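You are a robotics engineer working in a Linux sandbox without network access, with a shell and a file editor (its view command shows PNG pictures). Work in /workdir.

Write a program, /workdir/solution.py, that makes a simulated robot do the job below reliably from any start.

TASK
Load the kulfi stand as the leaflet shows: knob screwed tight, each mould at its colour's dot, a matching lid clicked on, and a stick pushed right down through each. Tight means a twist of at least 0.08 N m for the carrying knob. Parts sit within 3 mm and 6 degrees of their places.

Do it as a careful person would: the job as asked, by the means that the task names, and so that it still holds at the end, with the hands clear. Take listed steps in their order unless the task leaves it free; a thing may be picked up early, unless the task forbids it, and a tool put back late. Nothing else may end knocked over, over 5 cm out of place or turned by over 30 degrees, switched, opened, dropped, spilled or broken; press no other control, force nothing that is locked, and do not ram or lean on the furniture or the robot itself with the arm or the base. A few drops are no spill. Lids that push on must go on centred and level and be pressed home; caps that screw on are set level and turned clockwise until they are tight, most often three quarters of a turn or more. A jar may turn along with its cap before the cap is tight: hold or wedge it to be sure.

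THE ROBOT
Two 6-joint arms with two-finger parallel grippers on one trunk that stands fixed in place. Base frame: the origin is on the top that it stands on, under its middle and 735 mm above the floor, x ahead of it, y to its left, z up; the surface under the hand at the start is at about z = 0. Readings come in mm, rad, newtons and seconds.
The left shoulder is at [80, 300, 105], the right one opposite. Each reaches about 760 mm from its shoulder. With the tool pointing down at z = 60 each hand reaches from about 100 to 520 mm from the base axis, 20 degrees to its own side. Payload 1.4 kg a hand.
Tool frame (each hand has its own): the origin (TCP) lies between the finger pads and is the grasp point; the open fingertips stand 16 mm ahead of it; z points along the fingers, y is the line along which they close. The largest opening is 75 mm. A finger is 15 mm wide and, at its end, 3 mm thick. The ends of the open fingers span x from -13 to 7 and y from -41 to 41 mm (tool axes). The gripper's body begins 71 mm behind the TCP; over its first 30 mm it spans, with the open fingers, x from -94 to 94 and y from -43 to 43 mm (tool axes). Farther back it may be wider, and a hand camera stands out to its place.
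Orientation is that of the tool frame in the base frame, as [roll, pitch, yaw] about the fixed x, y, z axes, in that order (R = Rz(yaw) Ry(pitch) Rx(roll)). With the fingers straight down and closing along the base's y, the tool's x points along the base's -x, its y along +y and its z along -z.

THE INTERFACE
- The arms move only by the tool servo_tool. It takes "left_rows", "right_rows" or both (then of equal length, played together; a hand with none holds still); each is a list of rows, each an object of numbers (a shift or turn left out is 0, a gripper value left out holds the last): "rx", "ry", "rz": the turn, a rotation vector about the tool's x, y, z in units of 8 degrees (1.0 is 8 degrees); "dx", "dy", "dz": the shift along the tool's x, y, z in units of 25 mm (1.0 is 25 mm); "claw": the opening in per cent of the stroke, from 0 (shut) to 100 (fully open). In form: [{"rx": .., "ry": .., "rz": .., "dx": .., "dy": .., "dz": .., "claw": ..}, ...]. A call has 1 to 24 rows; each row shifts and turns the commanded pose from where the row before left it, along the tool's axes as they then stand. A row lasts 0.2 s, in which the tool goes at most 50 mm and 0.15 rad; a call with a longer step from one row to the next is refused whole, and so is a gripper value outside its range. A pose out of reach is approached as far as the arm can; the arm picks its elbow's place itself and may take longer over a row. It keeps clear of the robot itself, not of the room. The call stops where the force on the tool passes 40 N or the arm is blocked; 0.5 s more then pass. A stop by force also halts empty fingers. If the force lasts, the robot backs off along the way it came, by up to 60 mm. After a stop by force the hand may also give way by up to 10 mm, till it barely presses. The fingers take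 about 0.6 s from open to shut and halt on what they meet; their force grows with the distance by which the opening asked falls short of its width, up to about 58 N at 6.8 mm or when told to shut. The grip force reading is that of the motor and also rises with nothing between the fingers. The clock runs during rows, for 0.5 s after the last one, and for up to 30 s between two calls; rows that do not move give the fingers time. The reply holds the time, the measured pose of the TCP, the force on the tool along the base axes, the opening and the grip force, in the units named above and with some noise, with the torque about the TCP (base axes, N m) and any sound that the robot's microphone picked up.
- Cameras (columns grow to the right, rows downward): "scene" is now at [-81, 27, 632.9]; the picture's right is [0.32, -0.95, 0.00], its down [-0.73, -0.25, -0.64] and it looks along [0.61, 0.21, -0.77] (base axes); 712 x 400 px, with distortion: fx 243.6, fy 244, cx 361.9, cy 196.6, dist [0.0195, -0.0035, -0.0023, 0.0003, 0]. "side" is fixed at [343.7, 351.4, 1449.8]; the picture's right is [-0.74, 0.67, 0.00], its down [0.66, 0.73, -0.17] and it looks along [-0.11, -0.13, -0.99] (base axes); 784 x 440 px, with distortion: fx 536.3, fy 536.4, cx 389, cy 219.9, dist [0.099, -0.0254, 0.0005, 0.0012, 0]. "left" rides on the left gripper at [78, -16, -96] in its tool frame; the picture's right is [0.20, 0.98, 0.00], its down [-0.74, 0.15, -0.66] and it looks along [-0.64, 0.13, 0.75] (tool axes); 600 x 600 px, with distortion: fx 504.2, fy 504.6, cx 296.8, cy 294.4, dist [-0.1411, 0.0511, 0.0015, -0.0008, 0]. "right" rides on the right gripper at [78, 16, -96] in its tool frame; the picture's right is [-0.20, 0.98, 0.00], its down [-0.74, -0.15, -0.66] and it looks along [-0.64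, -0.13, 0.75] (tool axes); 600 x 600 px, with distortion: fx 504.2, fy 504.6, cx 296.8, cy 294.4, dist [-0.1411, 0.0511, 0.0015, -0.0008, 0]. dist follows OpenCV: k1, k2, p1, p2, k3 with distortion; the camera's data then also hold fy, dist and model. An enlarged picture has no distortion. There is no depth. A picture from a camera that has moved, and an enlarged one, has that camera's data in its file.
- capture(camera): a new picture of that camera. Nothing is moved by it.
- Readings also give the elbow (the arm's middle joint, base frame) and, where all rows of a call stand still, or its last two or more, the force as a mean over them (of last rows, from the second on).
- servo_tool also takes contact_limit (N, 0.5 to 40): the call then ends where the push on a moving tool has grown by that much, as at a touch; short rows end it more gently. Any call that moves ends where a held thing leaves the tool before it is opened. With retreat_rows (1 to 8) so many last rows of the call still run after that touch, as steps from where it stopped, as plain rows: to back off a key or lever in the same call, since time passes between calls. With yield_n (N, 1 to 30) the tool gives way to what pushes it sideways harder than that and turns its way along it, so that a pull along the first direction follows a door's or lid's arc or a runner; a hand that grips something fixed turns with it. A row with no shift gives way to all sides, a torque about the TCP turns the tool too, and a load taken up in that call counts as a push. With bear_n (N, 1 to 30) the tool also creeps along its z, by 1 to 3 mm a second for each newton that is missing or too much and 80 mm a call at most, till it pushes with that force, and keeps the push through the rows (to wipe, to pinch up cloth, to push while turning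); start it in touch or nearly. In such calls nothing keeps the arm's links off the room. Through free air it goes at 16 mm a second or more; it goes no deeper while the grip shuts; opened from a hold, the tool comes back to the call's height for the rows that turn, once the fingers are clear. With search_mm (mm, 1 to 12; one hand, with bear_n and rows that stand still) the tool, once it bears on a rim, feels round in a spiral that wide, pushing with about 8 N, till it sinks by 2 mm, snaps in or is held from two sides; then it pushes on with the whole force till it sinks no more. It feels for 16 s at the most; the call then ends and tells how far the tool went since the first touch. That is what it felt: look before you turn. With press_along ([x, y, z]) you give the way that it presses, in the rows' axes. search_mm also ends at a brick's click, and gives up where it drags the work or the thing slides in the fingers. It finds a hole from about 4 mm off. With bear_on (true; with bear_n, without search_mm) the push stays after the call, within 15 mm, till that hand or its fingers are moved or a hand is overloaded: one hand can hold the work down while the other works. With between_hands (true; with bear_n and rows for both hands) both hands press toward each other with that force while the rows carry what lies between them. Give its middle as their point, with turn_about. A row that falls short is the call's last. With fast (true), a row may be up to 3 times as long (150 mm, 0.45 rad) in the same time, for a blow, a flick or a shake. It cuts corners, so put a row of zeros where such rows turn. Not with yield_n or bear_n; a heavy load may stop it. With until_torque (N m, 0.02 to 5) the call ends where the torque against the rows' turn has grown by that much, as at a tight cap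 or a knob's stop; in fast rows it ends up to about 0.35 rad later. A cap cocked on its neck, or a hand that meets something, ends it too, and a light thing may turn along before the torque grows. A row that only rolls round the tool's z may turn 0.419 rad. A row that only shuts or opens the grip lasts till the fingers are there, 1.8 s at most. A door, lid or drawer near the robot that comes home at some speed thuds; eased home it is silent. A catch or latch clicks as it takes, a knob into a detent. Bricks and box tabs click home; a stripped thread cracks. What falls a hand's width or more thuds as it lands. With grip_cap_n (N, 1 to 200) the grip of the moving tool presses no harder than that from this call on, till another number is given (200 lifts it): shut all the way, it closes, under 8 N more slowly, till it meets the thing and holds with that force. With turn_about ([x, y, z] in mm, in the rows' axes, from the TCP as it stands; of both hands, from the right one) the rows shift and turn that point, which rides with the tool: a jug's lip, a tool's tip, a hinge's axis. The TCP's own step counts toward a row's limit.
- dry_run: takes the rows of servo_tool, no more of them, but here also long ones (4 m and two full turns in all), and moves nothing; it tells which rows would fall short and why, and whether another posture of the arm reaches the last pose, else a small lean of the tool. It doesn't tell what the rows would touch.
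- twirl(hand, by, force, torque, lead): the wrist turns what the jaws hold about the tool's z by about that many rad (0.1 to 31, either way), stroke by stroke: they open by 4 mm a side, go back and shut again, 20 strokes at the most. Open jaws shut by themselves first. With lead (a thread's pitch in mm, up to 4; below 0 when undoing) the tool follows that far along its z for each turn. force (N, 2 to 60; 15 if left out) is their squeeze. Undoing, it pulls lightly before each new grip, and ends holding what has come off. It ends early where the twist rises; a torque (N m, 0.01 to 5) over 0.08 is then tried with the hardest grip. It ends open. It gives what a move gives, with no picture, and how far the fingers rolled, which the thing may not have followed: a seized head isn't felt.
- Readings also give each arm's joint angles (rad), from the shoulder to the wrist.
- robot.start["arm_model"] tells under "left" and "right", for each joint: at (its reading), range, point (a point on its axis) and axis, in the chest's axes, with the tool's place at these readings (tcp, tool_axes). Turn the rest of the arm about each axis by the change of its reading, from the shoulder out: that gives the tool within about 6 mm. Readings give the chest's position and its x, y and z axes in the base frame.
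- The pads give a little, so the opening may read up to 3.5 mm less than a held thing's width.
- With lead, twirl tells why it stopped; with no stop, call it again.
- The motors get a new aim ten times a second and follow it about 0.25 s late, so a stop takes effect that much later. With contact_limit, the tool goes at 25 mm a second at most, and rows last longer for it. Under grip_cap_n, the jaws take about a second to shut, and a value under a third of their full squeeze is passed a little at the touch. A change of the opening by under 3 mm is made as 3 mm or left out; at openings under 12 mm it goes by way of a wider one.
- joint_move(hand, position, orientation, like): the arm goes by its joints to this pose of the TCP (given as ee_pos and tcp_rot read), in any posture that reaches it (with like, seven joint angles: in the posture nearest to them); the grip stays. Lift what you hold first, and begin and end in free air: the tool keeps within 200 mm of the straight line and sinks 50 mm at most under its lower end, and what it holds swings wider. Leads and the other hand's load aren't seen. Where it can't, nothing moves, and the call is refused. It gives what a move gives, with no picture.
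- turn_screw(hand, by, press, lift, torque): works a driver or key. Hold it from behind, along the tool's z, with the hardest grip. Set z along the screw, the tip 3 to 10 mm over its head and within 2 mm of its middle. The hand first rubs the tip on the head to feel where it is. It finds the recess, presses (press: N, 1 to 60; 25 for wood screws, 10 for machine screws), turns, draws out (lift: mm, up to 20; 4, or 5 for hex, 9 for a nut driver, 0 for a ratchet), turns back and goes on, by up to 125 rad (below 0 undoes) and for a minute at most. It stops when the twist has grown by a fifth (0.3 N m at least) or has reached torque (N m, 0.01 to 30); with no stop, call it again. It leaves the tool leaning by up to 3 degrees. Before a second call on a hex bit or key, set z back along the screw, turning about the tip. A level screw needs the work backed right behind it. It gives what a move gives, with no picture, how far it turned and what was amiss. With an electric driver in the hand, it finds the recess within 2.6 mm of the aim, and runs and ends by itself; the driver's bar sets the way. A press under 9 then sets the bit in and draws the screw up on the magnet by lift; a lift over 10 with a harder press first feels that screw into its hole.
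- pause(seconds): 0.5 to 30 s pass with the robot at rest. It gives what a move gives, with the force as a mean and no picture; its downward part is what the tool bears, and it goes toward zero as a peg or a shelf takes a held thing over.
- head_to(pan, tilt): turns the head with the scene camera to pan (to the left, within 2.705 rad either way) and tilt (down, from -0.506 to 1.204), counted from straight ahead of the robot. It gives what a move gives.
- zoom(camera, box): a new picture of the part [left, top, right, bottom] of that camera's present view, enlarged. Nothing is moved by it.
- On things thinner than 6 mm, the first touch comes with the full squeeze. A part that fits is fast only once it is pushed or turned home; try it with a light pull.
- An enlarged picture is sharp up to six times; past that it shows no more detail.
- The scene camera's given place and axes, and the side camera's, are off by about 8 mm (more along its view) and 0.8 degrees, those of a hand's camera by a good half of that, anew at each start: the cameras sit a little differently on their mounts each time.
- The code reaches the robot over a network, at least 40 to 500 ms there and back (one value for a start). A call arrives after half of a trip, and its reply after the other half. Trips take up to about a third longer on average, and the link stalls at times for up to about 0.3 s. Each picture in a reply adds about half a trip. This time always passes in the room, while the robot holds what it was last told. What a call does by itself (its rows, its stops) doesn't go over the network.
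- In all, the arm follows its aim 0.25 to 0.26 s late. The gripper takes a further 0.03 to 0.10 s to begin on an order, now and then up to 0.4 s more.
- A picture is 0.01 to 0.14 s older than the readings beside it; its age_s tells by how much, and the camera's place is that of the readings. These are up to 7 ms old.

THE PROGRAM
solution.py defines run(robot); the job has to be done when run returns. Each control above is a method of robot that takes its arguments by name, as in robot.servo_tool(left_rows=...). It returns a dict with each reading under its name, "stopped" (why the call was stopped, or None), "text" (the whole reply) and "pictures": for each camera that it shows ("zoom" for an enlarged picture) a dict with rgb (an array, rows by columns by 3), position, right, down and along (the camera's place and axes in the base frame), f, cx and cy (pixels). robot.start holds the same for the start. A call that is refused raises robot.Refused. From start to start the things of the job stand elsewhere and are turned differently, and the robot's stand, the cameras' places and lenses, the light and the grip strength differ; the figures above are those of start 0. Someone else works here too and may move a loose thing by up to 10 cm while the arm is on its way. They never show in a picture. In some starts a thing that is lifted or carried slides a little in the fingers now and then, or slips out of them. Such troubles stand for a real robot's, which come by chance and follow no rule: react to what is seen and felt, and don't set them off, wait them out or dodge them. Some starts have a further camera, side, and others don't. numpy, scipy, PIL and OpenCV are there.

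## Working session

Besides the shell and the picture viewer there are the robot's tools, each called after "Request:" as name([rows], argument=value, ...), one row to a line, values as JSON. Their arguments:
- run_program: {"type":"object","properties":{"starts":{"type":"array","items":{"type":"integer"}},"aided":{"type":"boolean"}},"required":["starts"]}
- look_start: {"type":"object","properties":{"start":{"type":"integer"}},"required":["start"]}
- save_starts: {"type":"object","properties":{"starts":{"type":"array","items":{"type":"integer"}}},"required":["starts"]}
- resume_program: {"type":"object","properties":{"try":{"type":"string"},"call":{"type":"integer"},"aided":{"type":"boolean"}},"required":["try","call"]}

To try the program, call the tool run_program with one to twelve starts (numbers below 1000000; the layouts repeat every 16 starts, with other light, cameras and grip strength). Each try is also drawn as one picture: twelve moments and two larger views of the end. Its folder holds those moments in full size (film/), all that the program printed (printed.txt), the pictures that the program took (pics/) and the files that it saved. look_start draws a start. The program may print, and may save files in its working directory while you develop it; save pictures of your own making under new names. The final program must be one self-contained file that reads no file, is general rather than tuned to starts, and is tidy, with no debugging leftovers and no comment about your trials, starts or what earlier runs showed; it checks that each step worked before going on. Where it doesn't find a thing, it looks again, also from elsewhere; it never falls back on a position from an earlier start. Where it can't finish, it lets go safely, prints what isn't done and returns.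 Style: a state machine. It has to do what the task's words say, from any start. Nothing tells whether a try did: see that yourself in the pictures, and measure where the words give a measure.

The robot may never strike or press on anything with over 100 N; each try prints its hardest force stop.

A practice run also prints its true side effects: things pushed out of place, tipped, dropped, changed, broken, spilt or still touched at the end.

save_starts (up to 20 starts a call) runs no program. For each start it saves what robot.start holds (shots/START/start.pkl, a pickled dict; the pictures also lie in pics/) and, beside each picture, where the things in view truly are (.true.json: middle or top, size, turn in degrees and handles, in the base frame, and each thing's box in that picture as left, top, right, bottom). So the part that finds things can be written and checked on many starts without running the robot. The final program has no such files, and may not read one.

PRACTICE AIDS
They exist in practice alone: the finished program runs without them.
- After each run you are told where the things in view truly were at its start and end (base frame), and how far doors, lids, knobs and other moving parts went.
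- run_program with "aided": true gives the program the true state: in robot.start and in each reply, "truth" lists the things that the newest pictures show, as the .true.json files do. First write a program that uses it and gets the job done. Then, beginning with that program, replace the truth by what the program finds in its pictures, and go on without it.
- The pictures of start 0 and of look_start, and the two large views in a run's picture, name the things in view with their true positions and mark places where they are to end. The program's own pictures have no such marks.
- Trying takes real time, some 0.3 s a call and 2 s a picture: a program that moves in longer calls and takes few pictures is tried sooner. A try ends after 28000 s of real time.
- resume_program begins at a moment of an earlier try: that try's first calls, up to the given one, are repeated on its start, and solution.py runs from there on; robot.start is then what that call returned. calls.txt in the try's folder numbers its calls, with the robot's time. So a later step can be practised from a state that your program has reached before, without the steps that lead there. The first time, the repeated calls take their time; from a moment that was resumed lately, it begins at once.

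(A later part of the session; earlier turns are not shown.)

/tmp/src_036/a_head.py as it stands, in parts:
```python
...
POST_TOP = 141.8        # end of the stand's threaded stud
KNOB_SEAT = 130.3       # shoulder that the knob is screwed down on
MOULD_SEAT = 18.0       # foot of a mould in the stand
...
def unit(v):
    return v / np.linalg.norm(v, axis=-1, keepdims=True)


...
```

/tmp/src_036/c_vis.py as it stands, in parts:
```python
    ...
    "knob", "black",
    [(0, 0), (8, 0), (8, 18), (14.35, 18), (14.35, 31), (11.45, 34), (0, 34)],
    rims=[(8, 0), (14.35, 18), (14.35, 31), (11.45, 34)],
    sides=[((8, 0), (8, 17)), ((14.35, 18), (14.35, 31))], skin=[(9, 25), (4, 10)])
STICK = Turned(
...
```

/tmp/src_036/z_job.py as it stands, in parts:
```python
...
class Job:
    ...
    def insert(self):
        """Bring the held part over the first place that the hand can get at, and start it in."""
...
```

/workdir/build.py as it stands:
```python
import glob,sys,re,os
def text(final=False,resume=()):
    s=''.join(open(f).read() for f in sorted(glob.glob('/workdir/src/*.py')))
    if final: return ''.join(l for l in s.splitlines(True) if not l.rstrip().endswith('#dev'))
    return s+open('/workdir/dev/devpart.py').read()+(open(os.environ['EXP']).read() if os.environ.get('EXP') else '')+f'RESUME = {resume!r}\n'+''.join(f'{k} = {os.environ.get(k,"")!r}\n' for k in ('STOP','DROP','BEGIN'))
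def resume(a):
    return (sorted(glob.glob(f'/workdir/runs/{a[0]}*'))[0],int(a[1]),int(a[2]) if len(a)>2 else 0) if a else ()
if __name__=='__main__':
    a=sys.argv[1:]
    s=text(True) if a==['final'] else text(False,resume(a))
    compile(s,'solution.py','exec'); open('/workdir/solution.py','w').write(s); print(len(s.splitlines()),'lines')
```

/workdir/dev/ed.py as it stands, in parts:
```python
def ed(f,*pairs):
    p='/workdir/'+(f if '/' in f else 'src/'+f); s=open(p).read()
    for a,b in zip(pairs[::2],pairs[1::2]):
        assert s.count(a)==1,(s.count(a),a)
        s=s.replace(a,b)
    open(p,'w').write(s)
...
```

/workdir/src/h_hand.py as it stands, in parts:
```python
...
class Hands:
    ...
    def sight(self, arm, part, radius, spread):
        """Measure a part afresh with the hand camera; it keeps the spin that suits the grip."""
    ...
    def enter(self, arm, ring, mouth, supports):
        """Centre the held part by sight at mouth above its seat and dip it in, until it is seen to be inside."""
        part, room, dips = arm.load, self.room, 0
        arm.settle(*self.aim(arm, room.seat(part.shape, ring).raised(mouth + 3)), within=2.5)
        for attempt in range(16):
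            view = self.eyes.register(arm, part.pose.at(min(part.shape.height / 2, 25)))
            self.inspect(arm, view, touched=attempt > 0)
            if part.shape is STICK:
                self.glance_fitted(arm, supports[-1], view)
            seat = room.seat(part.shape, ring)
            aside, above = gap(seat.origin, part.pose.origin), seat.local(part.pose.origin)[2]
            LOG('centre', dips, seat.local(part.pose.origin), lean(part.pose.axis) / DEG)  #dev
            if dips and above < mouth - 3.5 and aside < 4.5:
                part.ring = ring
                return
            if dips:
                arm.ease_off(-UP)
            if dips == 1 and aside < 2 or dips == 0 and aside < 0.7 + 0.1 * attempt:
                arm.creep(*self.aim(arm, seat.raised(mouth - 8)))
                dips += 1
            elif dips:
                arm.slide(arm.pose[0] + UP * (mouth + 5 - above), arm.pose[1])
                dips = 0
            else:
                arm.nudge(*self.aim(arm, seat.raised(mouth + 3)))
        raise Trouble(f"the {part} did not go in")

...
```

View /tmp/a.png

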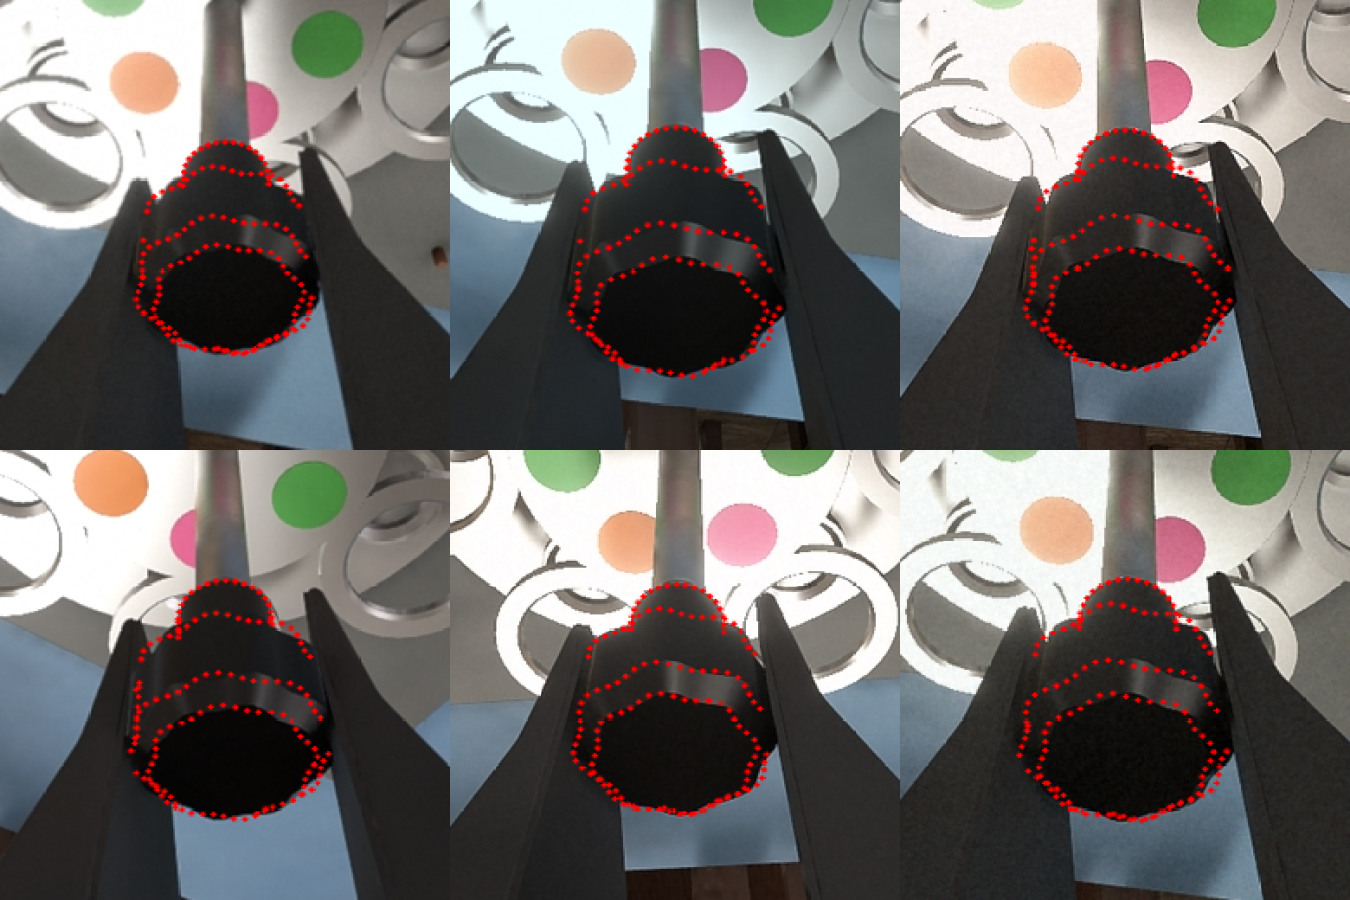

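```bash
cd /workdir; python3 - <<'EOF'
import sys; sys.path.insert(0,'dev')
from ed import ed
ed('src/c_vis.py','''    [(0, 0), (8, 0), (8, 18), (14.35, 18), (14.35, 31), (11.45, 34), (0, 34)],
    rims=[(8, 0), (14.35, 18), (14.35, 31), (11.45, 34)],
    sides=[((8, 0), (8, 17)), ((14.35, 18), (14.35, 31))], skin=[(9, 25), (4, 10)])''','''    [(0, 0), (7.8, 0), (7.8, 18), (14.25, 18), (14.25, 31), (11.35, 34), (0, 34)],
    rims=[(7.8, 0), (14.25, 18), (14.25, 31), (11.35, 34)],
    sides=[((7.8, 0), (7.8, 17)), ((14.25, 18), (14.25, 31))], skin=[(9, 25), (4, 10)])''')
ed('src/h_hand.py','''        """Centre the held part by sight at mouth above its seat and dip it in, until it is seen to be inside."""
        part, room, dips = arm.load, self.room, 0
''','''        """Centre the held part by sight at mouth above its seat and dip it in, until it is seen to be inside.

        A picture tells least about distance: if the part looks centred and stays out, the aim
        is shifted along the line of sight.
        """
        part, room, dips, misses = arm.load, self.room, 0, 0
''','''            seat = room.seat(part.shape, ring)
            aside, above''','''            seat, shift = room.seat(part.shape, ring), (0, 0.8, -0.8)[misses % 3]
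            seat = replace(seat, origin=seat.origin + shift * unit((seat.origin - view.eye) * [1, 1, 0]))
            aside, above''','''                dips = 0
            else:''','''                dips, misses = 0, misses + (aside < 1.2)
            else:''')
EOF
sed -i 's/^for kw in .*/for kw in [dict(r0=7.8,r1=14.25,r2=11.35)]:/' dev/k4.py; python3 dev/k4.py; grep -h "see knob" runs/035_start134/log.txt | sed -n '1,40p' | cut -c1-110 | tail -22; grep -n "offset(" src/*.py; grep -n "def offset" -A8 src/d_room.py; grep -n "def verify" -A32 src/z_job.py;  grep -n "def shortfall" -A12 src/z_job.py
```

```text
{'r0': 7.8, 'r1': 14.25, 'r2': 11.35} [ 0.13 -0.13  6.27  0.73] [0.26 0.11 0.4  0.05]
103|151 see knob True sup 0.87 [ 227.19 -143.05  146.83] lean 0.22 d [-0.41  0.55  0.37]
105|153 see knob True sup 0.79 [ 228.91 -141.84  146.03] lean 0.33 d [ 0.52 -0.27 -0.35]
107|154 see knob True sup 0.82 [ 228.19 -141.94  144.74] lean 0.16 d [-0.16 -0.22 -0.01]
109|155 see knob True sup 0.81 [ 227.33 -140.99  144.84] lean 0.21 d [-0.39 -0.57 -0.35]
111|157 see knob True sup 0.84 [ 227.97 -140.84  136.6 ] lean 0.39 d [-0.34 -0.55 -0.33]
115|168 see knob True sup 0.86 [ 228.66 -140.87  136.64] lean 0.23 d [-0.04  0.71  0.51]
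124|185 see knob True sup 0.9 [ 229.08 -140.67  135.94] lean 0.25 d [0.24 1.17 0.42]
133|203 see knob True sup 0.9 [ 228.41 -140.36  135.68] lean 0.33 d [-0.5   0.96  0.28]
145|223 see knob True sup 0.84 [ 228.34 -140.39  135.03] lean 0.31 d [-0.64  0.81  0.52]
154|241 see knob True sup 0.85 [ 228.58 -140.51  134.46] lean 0.24 d [0.19 0.91 1.19]
165|261 see knob True sup 0.85 [ 228.78 -140.97  134.21] lean 0.26 d [0.81 0.14 0.46]
174|280 see knob True sup 0.88 [ 228.49 -139.98  133.76] lean 0.32 d [0.38 1.06 0.64]
181|296 see knob True sup 0.89 [ 228.96 -140.19  133.4 ] lean 0.29 d [0.3  1.2  0.05]
189|315 see knob True sup 0.82 [ 229.27 -140.88  132.57] lean 0.36 d [ 1.48 -0.42 -0.29]
203|343 see knob True sup 0.85 [ 228.45 -140.58  132.2 ] lean 0.09 d [0.19 0.4  0.52]
212|367 see knob True sup 0.85 [ 228.51 -140.27  132.06] lean 0.37 d [-0.76  1.09 -0.11]
222|394 see knob True sup 0.88 [ 228.78 -140.66  131.53] lean 0.16 d [ 0.54 -0.03  0.82]
236|423 see knob True sup 0.91 [ 228.81 -140.09  130.72] lean 0.36 d [0.39 0.11 0.07]
245|443 see knob True sup 0.81 [ 227.41 -140.31  130.18] lean 0.7 d [-0.69 -0.11  0.34]
1050|1502 see knob True sup 0.82 [ 231.5  -140.06  130.76] lean 0.53 d [ 2.25 -1.76  1.25]
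1050|1502 see knob True sup 0.88 [ 230.89 -138.91  129.98] lean 0.38 d [ 1.61 -0.56  0.47]
1050|1502 see knob True sup 0.81 [ 229.27 -138.3   129.49] lean 0.34 d [-0.02  0.04 -0.02]
src/d_room.py:59:    def offset(self, part):
src/d_room.py:67:        aside, above, leaning = self.offset(part)
src/g_look.py:115:            LOG('audit', str(part), len(found), self.room.offset(best))  #dev
src/g_look.py:118:            if self.room.offset(part)[0] > 9:
src/z_job.py:264:            near, follows = room.offset(knob)[1] < 1.8, angle_between(axes, room.stand.frame) > 5 * DEG
src/z_job.py:265:            if hands.twist(arm, 0.05 if near or follows else 0.12, 10 * follows) and room.offset(knob)[1] < 2:
src/z_job.py:292:            LOG('after push', lid.home, self.room.offset(lid))  #dev
src/z_job.py:303:        if self.room.offset(stick)[1] > (short or 8):
src/z_job.py:310:        above = self.room.offset(stick)[1]
src/z_job.py:311:        LOG('after push', self.room.offset(stick))  #dev
src/z_job.py:324:                    LOG('seated', str(part), part.home, self.room.offset(part))  #dev
src/z_job.py:326:                    flush = part.shape is LID and self.room.offset(part)[1] < 1 + leeway
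59:    def offset(self, part):
60-        """How far the top of a fitted part is aside of its place and above it, and how far it leans."""
61-        seat = self.seat(part.shape, part.ring)
62-        x, y, z = seat.local(part.pose.at(part.shape.height))
63-        return np.hypot(x, y), z - part.shape.height, lean(part.pose.axis @ seat.frame)
64-
65-    def sits(self, part, leeway=0.0):
66-        """Whether a fitted part is down in its place, as far as a picture can tell; its seat centres it."""
67-        aside, above, leaning = self.offset(part)
316:    def verify(self):
317-        """Measure the part that was just let go, if need be from other sides; a lid that lies flush has snapped."""
318-        arm, part = self.right, self.part
319-        top = part.pose.at(part.shape.height)
320-        outward = np.arctan2(*(top - self.room.stand.origin)[1::-1])
321-        for side in (None, 100, -100, 180):
322-            if side is None or self.eyes.vantage(arm, top, outward + side * DEG, height=top[2] + 60):
323-                if self.hands.glance_fitted(arm, part):
324-                    LOG('seated', str(part), part.home, self.room.offset(part))  #dev
325-                    leeway = 0.5 * part.setbacks
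326-                    flush = part.shape is LID and self.room.offset(part)[1] < 1 + leeway
327-                    part.done = (part.home or flush) and self.room.sits(part, leeway)
328-                    if part.done:
329-                        return self.choose
330-        raise Trouble(f"the {part} is not home")
331-
332-    def check(self):
333-        """Look the stand over from three sides, and see what is in it and what has come out of place."""
334-        arm, eyes, room = self.right, self.eyes, self.room
335-        self.park(self.left)
336-        ahead = np.arctan2(*(room.stand.origin - arm.chain.base)[1::-1])
337-        views = [eyes.register(arm, room.stand.origin + 50 * UP, 230) for side in (-50, 0, 50)
338-                 if eyes.vantage(arm, room.stand.origin + 50 * UP, ahead + side * DEG, 25 * DEG, 215.0)]
339-        eyes.audit(views)
340-        if not any(self.open_rings(shape) for shape in COUNTS):
341-            return self.finish
342-        return self.choose if eyes.complete() else self.search
343-
344-    def recover(self):
345-        """Get the hands clear, and make sure of what they hold and of the stand."""
346-        for arm in self.arms:
347-            self.hands.get_clear(arm)
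348-        for arm in self.arms:
95:    def shortfall(self):
96-        """How far above its seat the right hand has to stop with a part that it holds awkwardly."""
97-        arm = self.right
98-        if arm.load is None or arm.grip.cost < AWKWARD:
99-            return 0
100-        return max(GRIPS[arm.load.shape][0].height - arm.grip.height, 0) + 12
101-
102-    def beneath(self):
103-        """The parts that the present one goes on or through."""
104-        below = {LID: [MOULD], STICK: [MOULD, LID]}.get(self.part.shape, [])
105-        return [self.room.in_ring(shape, self.ring) for shape in below]
106-
107-    def take_hold(self):
```

```bash
cd /workdir; sed -i 's/^KNOB_SEAT = 130.3 /KNOB_SEAT = 130.6 /' src/a_head.py; sed -n 65,72p src/d_room.py; sed -n '/def enter/,/did not go in/p' src/h_hand.py; grep -n BIAS src/*; python3 build.py; df -h /workdir | tail -1
```

```text
    def sits(self, part, leeway=0.0):
        """Whether a fitted part is down in its place, as far as a picture can tell; its seat centres it."""
        aside, above, leaning = self.offset(part)
        return aside < 4.5 + leeway and -4 - leeway < above < 2.6 + leeway and leaning < (5 + leeway) * DEG

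    def shift_stand(self, common, own=()):
        """Move the stand and what is fitted in it by a common rigid motion, or each by its own."""
        def moved(thing, pose):
    def enter(self, arm, ring, mouth, supports):
        """Centre the held part by sight at mouth above its seat and dip it in, until it is seen to be inside.

        A picture tells least about distance: if the part looks centred and stays out, the aim
        is shifted along the line of sight.
        """
        part, room, dips, misses = arm.load, self.room, 0, 0
        arm.settle(*self.aim(arm, room.seat(part.shape, ring).raised(mouth + 3)), within=2.5)
        for attempt in range(16):
            view = self.eyes.register(arm, part.pose.at(min(part.shape.height / 2, 25)))
            self.inspect(arm, view, touched=attempt > 0)
            if part.shape is STICK:
                self.glance_fitted(arm, supports[-1], view)
            seat, shift = room.seat(part.shape, ring), (0, 0.8, -0.8)[misses % 3]
            seat = replace(seat, origin=seat.origin + shift * unit((seat.origin - view.eye) * [1, 1, 0]))
            aside, above = gap(seat.origin, part.pose.origin), seat.local(part.pose.origin)[2]
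            LOG('centre', dips, seat.local(part.pose.origin), lean(part.pose.axis) / DEG)  #dev
            if dips and above < mouth - 3.5 and aside < 4.5:
                part.ring = ring
                return
            if dips:
                arm.ease_off(-UP)
            if dips == 1 and aside < 2 or dips == 0 and aside < 0.7 + 0.1 * attempt:
                arm.creep(*self.aim(arm, seat.raised(mouth - 8)))
                dips += 1
            elif dips:
                arm.slide(arm.pose[0] + UP * (mouth + 5 - above), arm.pose[1])
                dips, misses = 0, misses + (aside < 1.2)
            else:
                arm.nudge(*self.aim(arm, seat.raised(mouth + 3)))
        raise Trouble(f"the {part} did not go in")
2525 lines
/dev/vda        252G   17G   65G  21% /
```

Request:
run_program(starts=[154,155,156,157,158,159,160,161,163], aided=true)

```text
start 154: the program ran to its end; ended at 1516 s after 1056 calls; force stops 0; side effects: none; picture: runs/039_start154/film.png
truly, at the start (base frame, mm): pista kulfi mould middle [288.0, 455.0, 57.0], turned -90.0 degrees; bamboo stick middle [208.0, -335.0, 70.0], turned -90.0 degrees; mango kulfi mould middle [213.0, 375.0, 57.0], turned -90.0 degrees; bamboo stick middle [278.0, -335.0, 70.0], turned -90.0 degrees; rose kulfi mould middle [363.0, 455.0, 57.0], turned -90.0 degrees; bamboo stick middle [348.0, -335.0, 70.0], turned -90.0 degrees; pista kulfi mould middle [363.0, 375.0, 57.0], turned -90.0 degrees; bamboo stick middle [228.0, -385.0, 70.0], turned -90.0 degrees; mango kulfi mould middle [127.0, 474.0, 16.0], turned -62.0 degrees; bamboo stick middle [298.0, -385.0, 70.0], turned -90.0 degrees; rose kulfi mould middle [288.0, 375.0, 57.0], turned -90.0 degrees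; carrying knob middle [373.0, -70.0, 29.0], turned -90.0 degrees; mould lid middle [279.0, 184.0, 21.0], turned -70.0 degrees; mould lid middle [367.0, 285.0, 21.0], turned -90.0 degrees; mould lid middle [183.0, 311.0, 21.0], turned 175.0 degrees; mould lid middle [367.0, 200.0, 21.0], turned -90.0 degrees
truly, at the end (base frame, mm): pista kulfi mould middle [274.0, -251.0, 63.0], turned 167.0 degrees; bamboo stick middle [339.0, -158.0, 101.0], turned -39.0 degrees; mango kulfi mould middle [226.0, -149.0, 63.0], turned 54.0 degrees; bamboo stick middle [333.0, -223.0, 101.0], turned 4.0 degrees; rose kulfi mould middle [220.0, -214.0, 63.0], turned 116.0 degrees; bamboo stick middle [274.0, -252.0, 101.0], turned -88.0 degrees; pista kulfi mould middle [286.0, -120.0, 63.0], turned 174.0 degrees; bamboo stick middle [286.0, -121.0, 101.0], turned -1.0 degrees; mango kulfi mould middle [333.0, -223.0, 63.0], turned -137.0 degrees; bamboo stick middle [226.0, -149.0, 101.0], turned -30.0 degrees; rose kulfi mould middle [339.0, -158.0, 63.0], turned 107.0 degrees; bamboo stick middle [220.0, -214.0, 101.0], turned -43.0 degrees; carrying knob middle [280.0, -186.0, 147.0], turned -110.0 degrees; mould lid middle [274.0, -251.0, 107.0], turned 54.0 degrees; mould lid middle [226.0, -149.0, 107.0], turned 108.0 degrees; mould lid middle [220.0, -214.0, 107.0], turned 7.0 degrees
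fetch: the green lid is not seen where it was
The kulfi stand is loaded.

start 155: the program ran to its end; ended at 1548 s after 1062 calls; force stops 0; side effects: none; picture: runs/039_start155/film.png
truly, at the start (base frame, mm): pista kulfi mould middle [261.0, 450.0, 57.0], turned -87.0 degrees; bamboo stick middle [208.0, -335.0, 70.0], turned -90.0 degrees; mango kulfi mould middle [190.0, 366.0, 57.0], turned -87.0 degrees; bamboo stick middle [278.0, -335.0, 70.0], turned -90.0 degrees; rose kulfi mould middle [335.0, 455.0, 57.0], turned -87.0 degrees; bamboo stick middle [348.0, -335.0, 70.0], turned -90.0 degrees; pista kulfi mould middle [340.0, 375.0, 57.0], turned -87.0 degrees; bamboo stick middle [228.0, -385.0, 70.0], turned -90.0 degrees; bamboo stick middle [298.0, -385.0, 70.0], turned -90.0 degrees; rose kulfi mould middle [265.0, 370.0, 57.0], turned -87.0 degrees; bamboo stick middle [368.0, -385.0, 70.0], turned -90.0 degrees; carrying knob middle [373.0, -70.0, 29.0], turned -90.0 degrees; mould lid middle [272.0, 157.0, 21.0], turned -72.0 degrees; mould lid middle [349.0, 285.0, 21.0], turned -87.0 degrees; mould lid middle [165.0, 298.0, 21.0], turned -102.0 degrees; mould lid middle [355.0, 200.0, 21.0], turned -87.0 degrees
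truly, at the end (base frame, mm): pista kulfi mould middle [280.0, -255.0, 63.0], turned 175.0 degrees; bamboo stick middle [340.0, -158.0, 101.0], turned -43.0 degrees; mango kulfi mould middle [339.0, -223.0, 63.0], turned 26.0 degrees; bamboo stick middle [283.0, -124.0, 101.0], turned 19.0 degrees; rose kulfi mould middle [224.0, -221.0, 63.0], turned 147.0 degrees; bamboo stick middle [225.0, -156.0, 101.0], turned -58.0 degrees; pista kulfi mould middle [284.0, -123.0, 63.0], turned -177.0 degrees; bamboo stick middle [339.0, -223.0, 101.0], turned -47.0 degrees; mango kulfi mould middle [225.0, -156.0, 63.0], turned 63.0 degrees; bamboo stick middle [280.0, -254.0, 101.0], turned -56.0 degrees; rose kulfi mould middle [341.0, -157.0, 63.0], turned 114.0 degrees; bamboo stick middle [224.0, -221.0, 101.0], turned -50.0 degrees; carrying knob middle [283.0, -189.0, 147.0], turned -106.0 degrees; mould lid middle [284.0, -123.0, 107.0], turned -83.0 degrees; mould lid middle [225.0, -156.0, 107.0], turned 116.0 degrees; mould lid middle [224.0, -221.0, 107.0], turned -75.0 degrees
fetch: the green lid is not seen where it was
The kulfi stand is loaded.

start 156: the program ran to its end; ended at 1375 s after 1002 calls; force stops 0; side effects: none; picture: runs/039_start156/film.png
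truly, at the start (base frame, mm): pista kulfi mould middle [288.0, 455.0, 57.0], turned -90.0 degrees; bamboo stick middle [208.0, -335.0, 70.0], turned -90.0 degrees; mango kulfi mould middle [213.0, 375.0, 57.0], turned -90.0 degrees; bamboo stick middle [278.0, -335.0, 70.0], turned -90.0 degrees; rose kulfi mould middle [363.0, 455.0, 57.0], turned -90.0 degrees; bamboo stick middle [348.0, -335.0, 70.0], turned -90.0 degrees; pista kulfi mould middle [363.0, 375.0, 57.0], turned -90.0 degrees; bamboo stick middle [228.0, -385.0, 70.0], turned -90.0 degrees; mango kulfi mould middle [213.0, 455.0, 57.0], turned -90.0 degrees; bamboo stick middle [298.0, -385.0, 70.0], turned -90.0 degrees; rose kulfi mould middle [288.0, 375.0, 57.0], turned -90.0 degrees; carrying knob middle [373.0, -70.0, 29.0], turned -90.0 degrees; mould lid middle [288.0, 200.0, 21.0], turned -90.0 degrees; mould lid middle [359.0, 295.0, 21.0], turned -87.0 degrees; mould lid middle [209.0, 285.0, 21.0], turned -90.0 degrees; mould lid middle [367.0, 200.0, 21.0], turned -90.0 degrees
truly, at the end (base frame, mm): pista kulfi mould middle [282.0, -256.0, 63.0], turned 163.0 degrees; bamboo stick middle [341.0, -160.0, 101.0], turned -54.0 degrees; mango kulfi mould middle [339.0, -224.0, 63.0], turned 36.0 degrees; bamboo stick middle [286.0, -125.0, 101.0], turned 17.0 degrees; rose kulfi mould middle [225.0, -221.0, 63.0], turned 111.0 degrees; bamboo stick middle [228.0, -156.0, 101.0], turned -61.0 degrees; pista kulfi mould middle [286.0, -125.0, 63.0], turned 178.0 degrees; bamboo stick middle [338.0, -225.0, 101.0], turned -45.0 degrees; mango kulfi mould middle [228.0, -155.0, 63.0], turned 50.0 degrees; bamboo stick middle [281.0, -256.0, 101.0], turned -55.0 degrees; rose kulfi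 mould middle [342.0, -159.0, 63.0], turned 104.0 degrees; bamboo stick middle [225.0, -222.0, 101.0], turned -41.0 degrees; carrying knob middle [284.0, -190.0, 147.0], turned -99.0 degrees; mould lid middle [286.0, -125.0, 107.0], turned -84.0 degrees; mould lid middle [228.0, -155.0, 107.0], turned 114.0 degrees; mould lid middle [342.0, -159.0, 107.0], turned 104.0 degrees
The kulfi stand is loaded.

start 157: the program ran to its end; ended at 1710 s after 1067 calls; force stops 0; side effects: none; picture: runs/039_start157/film.png
truly, at the start (base frame, mm): pista kulfi mould middle [274.0, 448.0, 57.0], turned -88.0 degrees; bamboo stick middle [208.0, -335.0, 70.0], turned -90.0 degrees; mango kulfi mould middle [202.0, 365.0, 57.0], turned -88.0 degrees; bamboo stick middle [278.0, -335.0, 70.0], turned -90.0 degrees; rose kulfi mould middle [349.0, 450.0, 57.0], turned -88.0 degrees; bamboo stick middle [348.0, -335.0, 70.0], turned -90.0 degrees; pista kulfi mould middle [352.0, 370.0, 57.0], turned -88.0 degrees; bamboo stick middle [228.0, -385.0, 70.0], turned -90.0 degrees; mango kulfi mould middle [199.0, 445.0, 57.0], turned -88.0 degrees; bamboo stick middle [298.0, -385.0, 70.0], turned -90.0 degrees; rose kulfi mould middle [277.0, 368.0, 57.0], turned -88.0 degrees; bamboo stick middle [368.0, -385.0, 70.0], turned -90.0 degrees; carrying knob middle [373.0, -70.0, 29.0], turned -90.0 degrees; mould lid middle [283.0, 193.0, 21.0], turned -88.0 degrees; mould lid middle [352.0, 267.0, 21.0], turned 141.0 degrees; mould lid middle [165.0, 290.0, 21.0], turned -3.0 degrees
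truly, at the end (base frame, mm): pista kulfi mould middle [281.0, -255.0, 63.0], turned -179.0 degrees; bamboo stick middle [341.0, -159.0, 101.0], turned -44.0 degrees; mango kulfi mould middle [339.0, -223.0, 63.0], turned 35.0 degrees; bamboo stick middle [284.0, -124.0, 101.0], turned -14.0 degrees; rose kulfi mould middle [225.0, -221.0, 63.0], turned 122.0 degrees; bamboo stick middle [225.0, -156.0, 101.0], turned -66.0 degrees; pista kulfi mould middle [284.0, -124.0, 63.0], turned -171.0 degrees; bamboo stick middle [338.0, -224.0, 101.0], turned -52.0 degrees; mango kulfi mould middle [225.0, -156.0, 63.0], turned 66.0 degrees; bamboo stick middle [281.0, -256.0, 101.0], turned -59.0 degrees; rose kulfi mould middle [341.0, -158.0, 63.0], turned 117.0 degrees; bamboo stick middle [225.0, -221.0, 101.0], turned -51.0 degrees; carrying knob middle [283.0, -189.0, 147.0], turned -113.0 degrees; mould lid middle [284.0, -124.0, 107.0], turned -143.0 degrees; mould lid middle [225.0, -156.0, 107.0], turned -10.0 degrees; mould lid middle [225.0, -221.0, 107.0], turned -83.0 degrees
fetch: the green lid is not seen where it was
The kulfi stand is loaded.

start 158: the program ran to its end; ended at 1434 s after 1034 calls; force stops 0; side effects: none; picture: runs/039_start158/film.png
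truly, at the start (base frame, mm): pista kulfi mould middle [288.0, 455.0, 57.0], turned -90.0 degrees; bamboo stick middle [208.0, -335.0, 70.0], turned -90.0 degrees; mango kulfi mould middle [213.0, 375.0, 57.0], turned -90.0 degrees; bamboo stick middle [278.0, -335.0, 70.0], turned -90.0 degrees; rose kulfi mould middle [363.0, 455.0, 57.0], turned -90.0 degrees; bamboo stick middle [348.0, -335.0, 70.0], turned -90.0 degrees; pista kulfi mould middle [363.0, 375.0, 57.0], turned -90.0 degrees; bamboo stick middle [228.0, -385.0, 70.0], turned -90.0 degrees; mango kulfi mould middle [213.0, 455.0, 57.0], turned -90.0 degrees; bamboo stick middle [298.0, -385.0, 70.0], turned -90.0 degrees; rose kulfi mould middle [288.0, 375.0, 57.0], turned -90.0 degrees; carrying knob middle [373.0, -70.0, 29.0], turned -90.0 degrees; mould lid middle [258.0, 157.0, 21.0], turned -95.0 degrees; mould lid middle [367.0, 285.0, 21.0], turned -90.0 degrees; mould lid middle [209.0, 285.0, 21.0], turned -90.0 degrees; mould lid middle [367.0, 200.0, 21.0], turned -90.0 degrees
truly, at the end (base frame, mm): pista kulfi mould middle [276.0, -254.0, 63.0], turned 162.0 degrees; bamboo stick middle [339.0, -158.0, 101.0], turned -40.0 degrees; mango kulfi mould middle [336.0, -224.0, 63.0], turned 20.0 degrees; bamboo stick middle [336.0, -224.0, 101.0], turned 7.0 degrees; rose kulfi mould middle [222.0, -218.0, 63.0], turned 97.0 degrees; bamboo stick middle [276.0, -254.0, 101.0], turned -90.0 degrees; pista kulfi mould middle [284.0, -122.0, 63.0], turned 170.0 degrees; bamboo stick middle [283.0, -122.0, 101.0], turned 8.0 degrees; mango kulfi mould middle [226.0, -152.0, 63.0], turned 41.0 degrees; bamboo stick middle [225.0, -152.0, 101.0], turned -25.0 degrees; rose kulfi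 mould middle [339.0, -158.0, 63.0], turned 103.0 degrees; bamboo stick middle [221.0, -219.0, 101.0], turned -47.0 degrees; carrying knob middle [281.0, -188.0, 147.0], turned -100.0 degrees; mould lid middle [284.0, -122.0, 107.0], turned -82.0 degrees; mould lid middle [226.0, -152.0, 107.0], turned 101.0 degrees; mould lid middle [339.0, -158.0, 107.0], turned 88.0 degrees
The kulfi stand is loaded.

start 159: the program ran to its end; ended at 1562 s after 1051 calls; force stops 0; side effects: none; picture: runs/039_start159/film.png
truly, at the start (base frame, mm): pista kulfi mould middle [276.0, 455.0, 57.0], turned -88.0 degrees; bamboo stick middle [208.0, -335.0, 70.0], turned -90.0 degrees; mango kulfi mould middle [204.0, 372.0, 57.0], turned -88.0 degrees; bamboo stick middle [278.0, -335.0, 70.0], turned -90.0 degrees; rose kulfi mould middle [351.0, 458.0, 57.0], turned -88.0 degrees; bamboo stick middle [348.0, -335.0, 70.0], turned -90.0 degrees; pista kulfi mould middle [354.0, 378.0, 57.0], turned -88.0 degrees; bamboo stick middle [228.0, -385.0, 70.0], turned -90.0 degrees; mango kulfi mould middle [202.0, 452.0, 57.0], turned -88.0 degrees; bamboo stick middle [298.0, -385.0, 70.0], turned -90.0 degrees; rose kulfi mould middle [279.0, 375.0, 57.0], turned -88.0 degrees; bamboo stick middle [368.0, -385.0, 70.0], turned -90.0 degrees; carrying knob middle [373.0, -70.0, 29.0], turned -90.0 degrees; mould lid middle [286.0, 200.0, 21.0], turned -88.0 degrees; mould lid middle [361.0, 288.0, 21.0], turned -88.0 degrees; mould lid middle [204.0, 282.0, 21.0], turned -88.0 degrees
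truly, at the end (base frame, mm): pista kulfi mould middle [282.0, -255.0, 63.0], turned 174.0 degrees; bamboo stick middle [340.0, -157.0, 101.0], turned -38.0 degrees; mango kulfi mould middle [340.0, -222.0, 63.0], turned 30.0 degrees; bamboo stick middle [283.0, -124.0, 101.0], turned 5.0 degrees; rose kulfi mould middle [226.0, -222.0, 63.0], turned 110.0 degrees; bamboo stick middle [226.0, -157.0, 101.0], turned -61.0 degrees; pista kulfi mould middle [283.0, -123.0, 63.0], turned 176.0 degrees; bamboo stick middle [340.0, -222.0, 101.0], turned -54.0 degrees; mango kulfi mould middle [226.0, -156.0, 63.0], turned 64.0 degrees; bamboo stick middle [282.0, -256.0, 101.0], turned -53.0 degrees; rose kulfi mould middle [341.0, -157.0, 63.0], turned 122.0 degrees; bamboo stick middle [226.0, -222.0, 101.0], turned -52.0 degrees; carrying knob middle [283.0, -189.0, 147.0], turned -106.0 degrees; mould lid middle [283.0, -123.0, 107.0], turned 176.0 degrees; mould lid middle [226.0, -156.0, 107.0], turned 115.0 degrees; mould lid middle [341.0, -157.0, 107.0], turned 174.0 degrees
fetch: the green lid is not seen where it was
The kulfi stand is loaded.

start 160: the program ran to its end; ended at 1583 s after 1074 calls; force stops 0; side effects: none; picture: runs/039_start160/film.png
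truly, at the start (base frame, mm): pista kulfi mould middle [288.0, 505.0, 57.0], turned -90.0 degrees; bamboo stick middle [208.0, -285.0, 70.0], turned -90.0 degrees; mango kulfi mould middle [128.0, 431.0, 17.0], turned -101.0 degrees; bamboo stick middle [278.0, -285.0, 70.0], turned -90.0 degrees; rose kulfi mould middle [363.0, 505.0, 57.0], turned -90.0 degrees; bamboo stick middle [348.0, -285.0, 70.0], turned -90.0 degrees; pista kulfi mould middle [363.0, 425.0, 57.0], turned -90.0 degrees; bamboo stick middle [228.0, -335.0, 70.0], turned -90.0 degrees; mango kulfi mould middle [213.0, 505.0, 57.0], turned -90.0 degrees; bamboo stick middle [298.0, -335.0, 70.0], turned -90.0 degrees; rose kulfi mould middle [288.0, 425.0, 57.0], turned -90.0 degrees; bamboo stick middle [368.0, -335.0, 70.0], turned -90.0 degrees; carrying knob middle [373.0, -20.0, 29.0], turned -90.0 degrees; mould lid middle [288.0, 250.0, 21.0], turned -90.0 degrees; mould lid middle [367.0, 335.0, 21.0], turned -90.0 degrees; mould lid middle [191.0, 323.0, 21.0], turned 2.0 degrees
truly, at the end (base frame, mm): pista kulfi mould middle [281.0, -205.0, 63.0], turned 147.0 degrees; bamboo stick middle [339.0, -107.0, 101.0], turned -41.0 degrees; mango kulfi mould middle [339.0, -173.0, 63.0], turned -53.0 degrees; bamboo stick middle [339.0, -174.0, 101.0], turned -22.0 degrees; rose kulfi mould middle [224.0, -173.0, 63.0], turned 136.0 degrees; bamboo stick middle [280.0, -205.0, 101.0], turned -19.0 degrees; pista kulfi mould middle [283.0, -74.0, 63.0], turned 176.0 degrees; bamboo stick middle [283.0, -75.0, 101.0], turned -4.0 degrees; mango kulfi mould middle [225.0, -106.0, 63.0], turned 50.0 degrees; bamboo stick middle [224.0, -106.0, 101.0], turned -31.0 degrees; rose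 kulfi mould middle [339.0, -107.0, 63.0], turned 105.0 degrees; bamboo stick middle [224.0, -173.0, 101.0], turned -36.0 degrees; carrying knob middle [282.0, -139.0, 147.0], turned -37.0 degrees; mould lid middle [281.0, -205.0, 107.0], turned 165.0 degrees; mould lid middle [225.0, -106.0, 107.0], turned 112.0 degrees; mould lid middle [339.0, -107.0, 107.0], turned -179.0 degrees
fetch: the green lid is not seen where it was
The kulfi stand is loaded.

start 161: the program ran to its end; ended at 1586 s after 1036 calls; force stops 0; side effects: none; picture: runs/039_start161/film.png
truly, at the start (base frame, mm): pista kulfi mould middle [288.0, 505.0, 57.0], turned -90.0 degrees; bamboo stick middle [208.0, -285.0, 70.0], turned -90.0 degrees; mango kulfi mould middle [213.0, 425.0, 57.0], turned -90.0 degrees; bamboo stick middle [278.0, -285.0, 70.0], turned -90.0 degrees; rose kulfi mould middle [363.0, 505.0, 57.0], turned -90.0 degrees; bamboo stick middle [348.0, -285.0, 70.0], turned -90.0 degrees; pista kulfi mould middle [363.0, 425.0, 57.0], turned -90.0 degrees; bamboo stick middle [228.0, -335.0, 70.0], turned -90.0 degrees; mango kulfi mould middle [123.0, 486.0, 16.0], turned -80.0 degrees; bamboo stick middle [298.0, -335.0, 70.0], turned -90.0 degrees; rose kulfi mould middle [288.0, 425.0, 57.0], turned -90.0 degrees; bamboo stick middle [368.0, -335.0, 70.0], turned -90.0 degrees; carrying knob middle [373.0, -20.0, 29.0], turned -90.0 degrees; mould lid middle [296.0, 200.0, 20.0], turned 51.0 degrees; mould lid middle [367.0, 335.0, 21.0], turned -90.0 degrees; mould lid middle [194.0, 335.0, 21.0], turned 22.0 degrees
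truly, at the end (base frame, mm): pista kulfi mould middle [279.0, -206.0, 63.0], turned 177.0 degrees; bamboo stick middle [340.0, -109.0, 101.0], turned -30.0 degrees; mango kulfi mould middle [226.0, -105.0, 63.0], turned 72.0 degrees; bamboo stick middle [338.0, -174.0, 101.0], turned 16.0 degrees; rose kulfi mould middle [224.0, -171.0, 63.0], turned 149.0 degrees; bamboo stick middle [279.0, -206.0, 101.0], turned -84.0 degrees; pista kulfi mould middle [285.0, -74.0, 63.0], turned -175.0 degrees; bamboo stick middle [285.0, -75.0, 101.0], turned -2.0 degrees; mango kulfi mould middle [339.0, -174.0, 63.0], turned 170.0 degrees; bamboo stick middle [226.0, -106.0, 101.0], turned -30.0 degrees; rose kulfi mould middle [340.0, -108.0, 63.0], turned 103.0 degrees; bamboo stick middle [224.0, -171.0, 101.0], turned -38.0 degrees; carrying knob middle [283.0, -139.0, 147.0], turned -99.0 degrees; mould lid middle [285.0, -74.0, 107.0], turned 133.0 degrees; mould lid middle [226.0, -105.0, 107.0], turned 118.0 degrees; mould lid middle [340.0, -108.0, 107.0], turned -86.0 degrees
The kulfi stand is loaded.

start 163: the program ran to its end; ended at 1633 s after 1033 calls; force stops 0; side effects: none; picture: runs/039_start163/film.png
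truly, at the start (base frame, mm): pista kulfi mould middle [288.0, 455.0, 57.0], turned -90.0 degrees; bamboo stick middle [208.0, -335.0, 70.0], turned -90.0 degrees; mango kulfi mould middle [213.0, 375.0, 57.0], turned -90.0 degrees; bamboo stick middle [278.0, -335.0, 70.0], turned -90.0 degrees; rose kulfi mould middle [363.0, 455.0, 57.0], turned -90.0 degrees; bamboo stick middle [348.0, -335.0, 70.0], turned -90.0 degrees; pista kulfi mould middle [363.0, 375.0, 57.0], turned -90.0 degrees; bamboo stick middle [228.0, -385.0, 70.0], turned -90.0 degrees; mango kulfi mould middle [213.0, 455.0, 57.0], turned -90.0 degrees; bamboo stick middle [298.0, -385.0, 70.0], turned -90.0 degrees; rose kulfi mould middle [288.0, 375.0, 57.0], turned -90.0 degrees; bamboo stick middle [368.0, -385.0, 70.0], turned -90.0 degrees; carrying knob middle [373.0, -70.0, 29.0], turned -90.0 degrees; mould lid middle [297.0, 146.0, 18.0], turned 88.0 degrees; mould lid middle [367.0, 285.0, 21.0], turned -90.0 degrees; mould lid middle [186.0, 299.0, 21.0], turned 162.0 degrees
truly, at the end (base frame, mm): pista kulfi mould middle [283.0, -256.0, 63.0], turned 163.0 degrees; bamboo stick middle [340.0, -157.0, 101.0], turned -34.0 degrees; mango kulfi mould middle [339.0, -223.0, 63.0], turned 36.0 degrees; bamboo stick middle [284.0, -124.0, 101.0], turned 23.0 degrees; rose kulfi mould middle [226.0, -221.0, 63.0], turned 153.0 degrees; bamboo stick middle [224.0, -156.0, 101.0], turned -41.0 degrees; pista kulfi mould middle [284.0, -123.0, 63.0], turned -173.0 degrees; bamboo stick middle [338.0, -222.0, 101.0], turned -53.0 degrees; mango kulfi mould middle [225.0, -156.0, 63.0], turned 60.0 degrees; bamboo stick middle [282.0, -256.0, 101.0], turned -60.0 degrees; rose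 kulfi mould middle [340.0, -157.0, 63.0], turned 118.0 degrees; bamboo stick middle [225.0, -222.0, 101.0], turned -52.0 degrees; carrying knob middle [283.0, -189.0, 147.0], turned -106.0 degrees; mould lid middle [284.0, -123.0, 107.0], turned 93.0 degrees; mould lid middle [225.0, -156.0, 107.0], turned 113.0 degrees; mould lid middle [226.0, -221.0, 107.0], turned 28.0 degrees
The kulfi stand is loaded.
```

```bash
cd /workdir; for d in runs/039_*; do echo "$(basename $d): $(awk '/STATE screw/{exit} /centre [12]/{print}' $d/log.txt | sed 's/.*centre/c/' | tr '\n' ' ' | cut -c1-200) | $(grep 'seated knob' $d/log.txt | sed 's/.*knob//; s/np.float64//g' | cut -c1-70)"; done; for s in 154 157 159 160; do grep -B3 -A1 "not seen where" runs/039_start$s/log.txt | cut -c1-170; done
```

```text
039_start154: c 1 [ 0.81 -0.37  5.27] 0.39  |  True (1.6531938141428493, -1.1426588890148324, 0.013252581718972749)
039_start155: c 1 [-3.14  0.02 10.85] 0.44 c 1 [ 0.04 -0.08  6.06] 0.33  |  True (0.9811532628807311, -0.026358300802520773, 0.012697739038596898
039_start156: c 1 [-0.93 -0.36  9.14] 0.39 c 2 [ 0.34 -0.23  5.83] 0.55  |  True (1.2240313547287867, -0.6493591043526621, 0.011398316071005535)
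039_start157: c 1 [ 0.25 -0.17  5.73] 0.43  |  True (0.8552530764456466, -0.5071344669911468, 0.008678763663388343)
039_start158: c 1 [ 0.38 -0.18  5.46] 0.41  |  True (1.3215681541261253, -0.9095309834076772, 0.010996506699443801)
039_start159: c 1 [1.14 0.66 8.92] 0.9 c 2 [ 0.45 -0.37  5.5 ] 0.48  |  True (1.3142534390781433, -1.2691840209962209, 0.009620858132971994)
039_start160: c 1 [ 0.02 -0.02  5.83] 0.4  |  True (0.8851314116271888, -0.3917341997444268, 0.00866812020918279)
039_start161: c 1 [-0.33 -0.12  6.32] 0.29  |  True (0.7140882203284291, -0.014436770546254252, 0.010016428198974747
039_start163: c 1 [-0.   -0.09  5.99] 0.4  |  True (0.742851967505402, -0.3156272541162295, 0.008530230551949361)
583|918      truth mould lid (295.0, 233.0, 21.0) 0 
584|918      truth mould lid (297.0, 240.0, 21.0) 0 
584|918 see green lid False sup 0.02 [272.18 188.04  12.01] lean 0.06 d [-0.51 -0.25  0.26]
584|918 TROUBLE the green lid is not seen where it was
584|918 STATE recover rss 331 peak 347 cpu 78
716|1194 plan_grip green lid cost 54.82 (7.5, 12.5, 12, 14)
717|1197    servo l 11  [352.2, 174.8, 75.5] F [2.0, -0.9, 2.2] T [-0.02, 0.13, -0.06] o 63.5 0.1  
718|1197 see green lid False sup 0.08 [353.7  185.41  16.32] lean 0.15 d [ 1.09 -0.76  4.31]
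718|1197 TROUBLE the green lid is not seen where it was
718|1197 STATE recover rss 326 peak 346 cpu 65
653|1026      truth mould lid (221.0, 222.0, 21.0) 0 
654|1026      truth mould lid (211.0, 226.0, 21.0) 0 
654|1026 see green lid False sup 0.0 [290.9  200.2   11.63] lean 0.03 d [-0.11  0.06 -0.36]
654|1026 TROUBLE the green lid is not seen where it was
654|1026 STATE recover rss 341 peak 350 cpu 67
737|1162      truth mould lid (338.0, 269.0, 21.0) 0 
738|1162      truth mould lid (350.0, 274.0, 21.0) 1 
738|1162 see green lid False sup 0.03 [286.56 251.03  12.76] lean 0.04 d [-0.18 -1.87  0.81]
738|1162 TROUBLE the green lid is not seen where it was
738|1162 STATE recover rss 347 peak 387 cpu 82
```

```bash
cd /workdir; python3 build.py final; diff /tmp/final_036.py solution.py; awk 'length>120' solution.py | wc -l; grep -nE "LOG|SHOW|DEV|#dev|truth|open\(|pickle|import " solution.py; md5sum solution.py; cp solution.py /tmp/final_040.py; cp solution.py final_040.bak
```

```text
2363 lines
30c30
< KNOB_SEAT = 130.3       # shoulder that the knob is screwed down on
---
> KNOB_SEAT = 130.6       # shoulder that the knob is screwed down on
434,436c434,436
<     [(0, 0), (8, 0), (8, 18), (14.35, 18), (14.35, 31), (11.45, 34), (0, 34)],
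<     rims=[(8, 0), (14.35, 18), (14.35, 31), (11.45, 34)],
<     sides=[((8, 0), (8, 17)), ((14.35, 18), (14.35, 31))], skin=[(9, 25), (4, 10)])
---
>     [(0, 0), (7.8, 0), (7.8, 18), (14.25, 18), (14.25, 31), (11.35, 34), (0, 34)],
>     rims=[(7.8, 0), (14.25, 18), (14.25, 31), (11.35, 34)],
>     sides=[((7.8, 0), (7.8, 17)), ((14.25, 18), (14.25, 31))], skin=[(9, 25), (4, 10)])
1838,1839c1838,1843
<         """Centre the held part by sight at mouth above its seat and dip it in, until it is seen to be inside."""
<         part, room, dips = arm.load, self.room, 0
---
>         """Centre the held part by sight at mouth above its seat and dip it in, until it is seen to be inside.
> 
>         A picture tells least about distance: if the part looks centred and stays out, the aim
>         is shifted along the line of sight.
>         """
>         part, room, dips, misses = arm.load, self.room, 0, 0
1846c1850,1851
<             seat = room.seat(part.shape, ring)
---
>             seat, shift = room.seat(part.shape, ring), (0, 0.8, -0.8)[misses % 3]
>             seat = replace(seat, origin=seat.origin + shift * unit((seat.origin - view.eye) * [1, 1, 0]))
1858c1863
<                 dips = 0
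---
>                 dips, misses = 0, misses + (aside < 1.2)
0
8:from contextlib import suppress
9:from dataclasses import dataclass, replace
10:from itertools import product
12:import cv2
13:import numpy as np
14:from scipy.optimize import least_squares
15:from scipy.spatial.transform import Rotation
a2a9cb2a254cf01672937d22b451376c  solution.py
```

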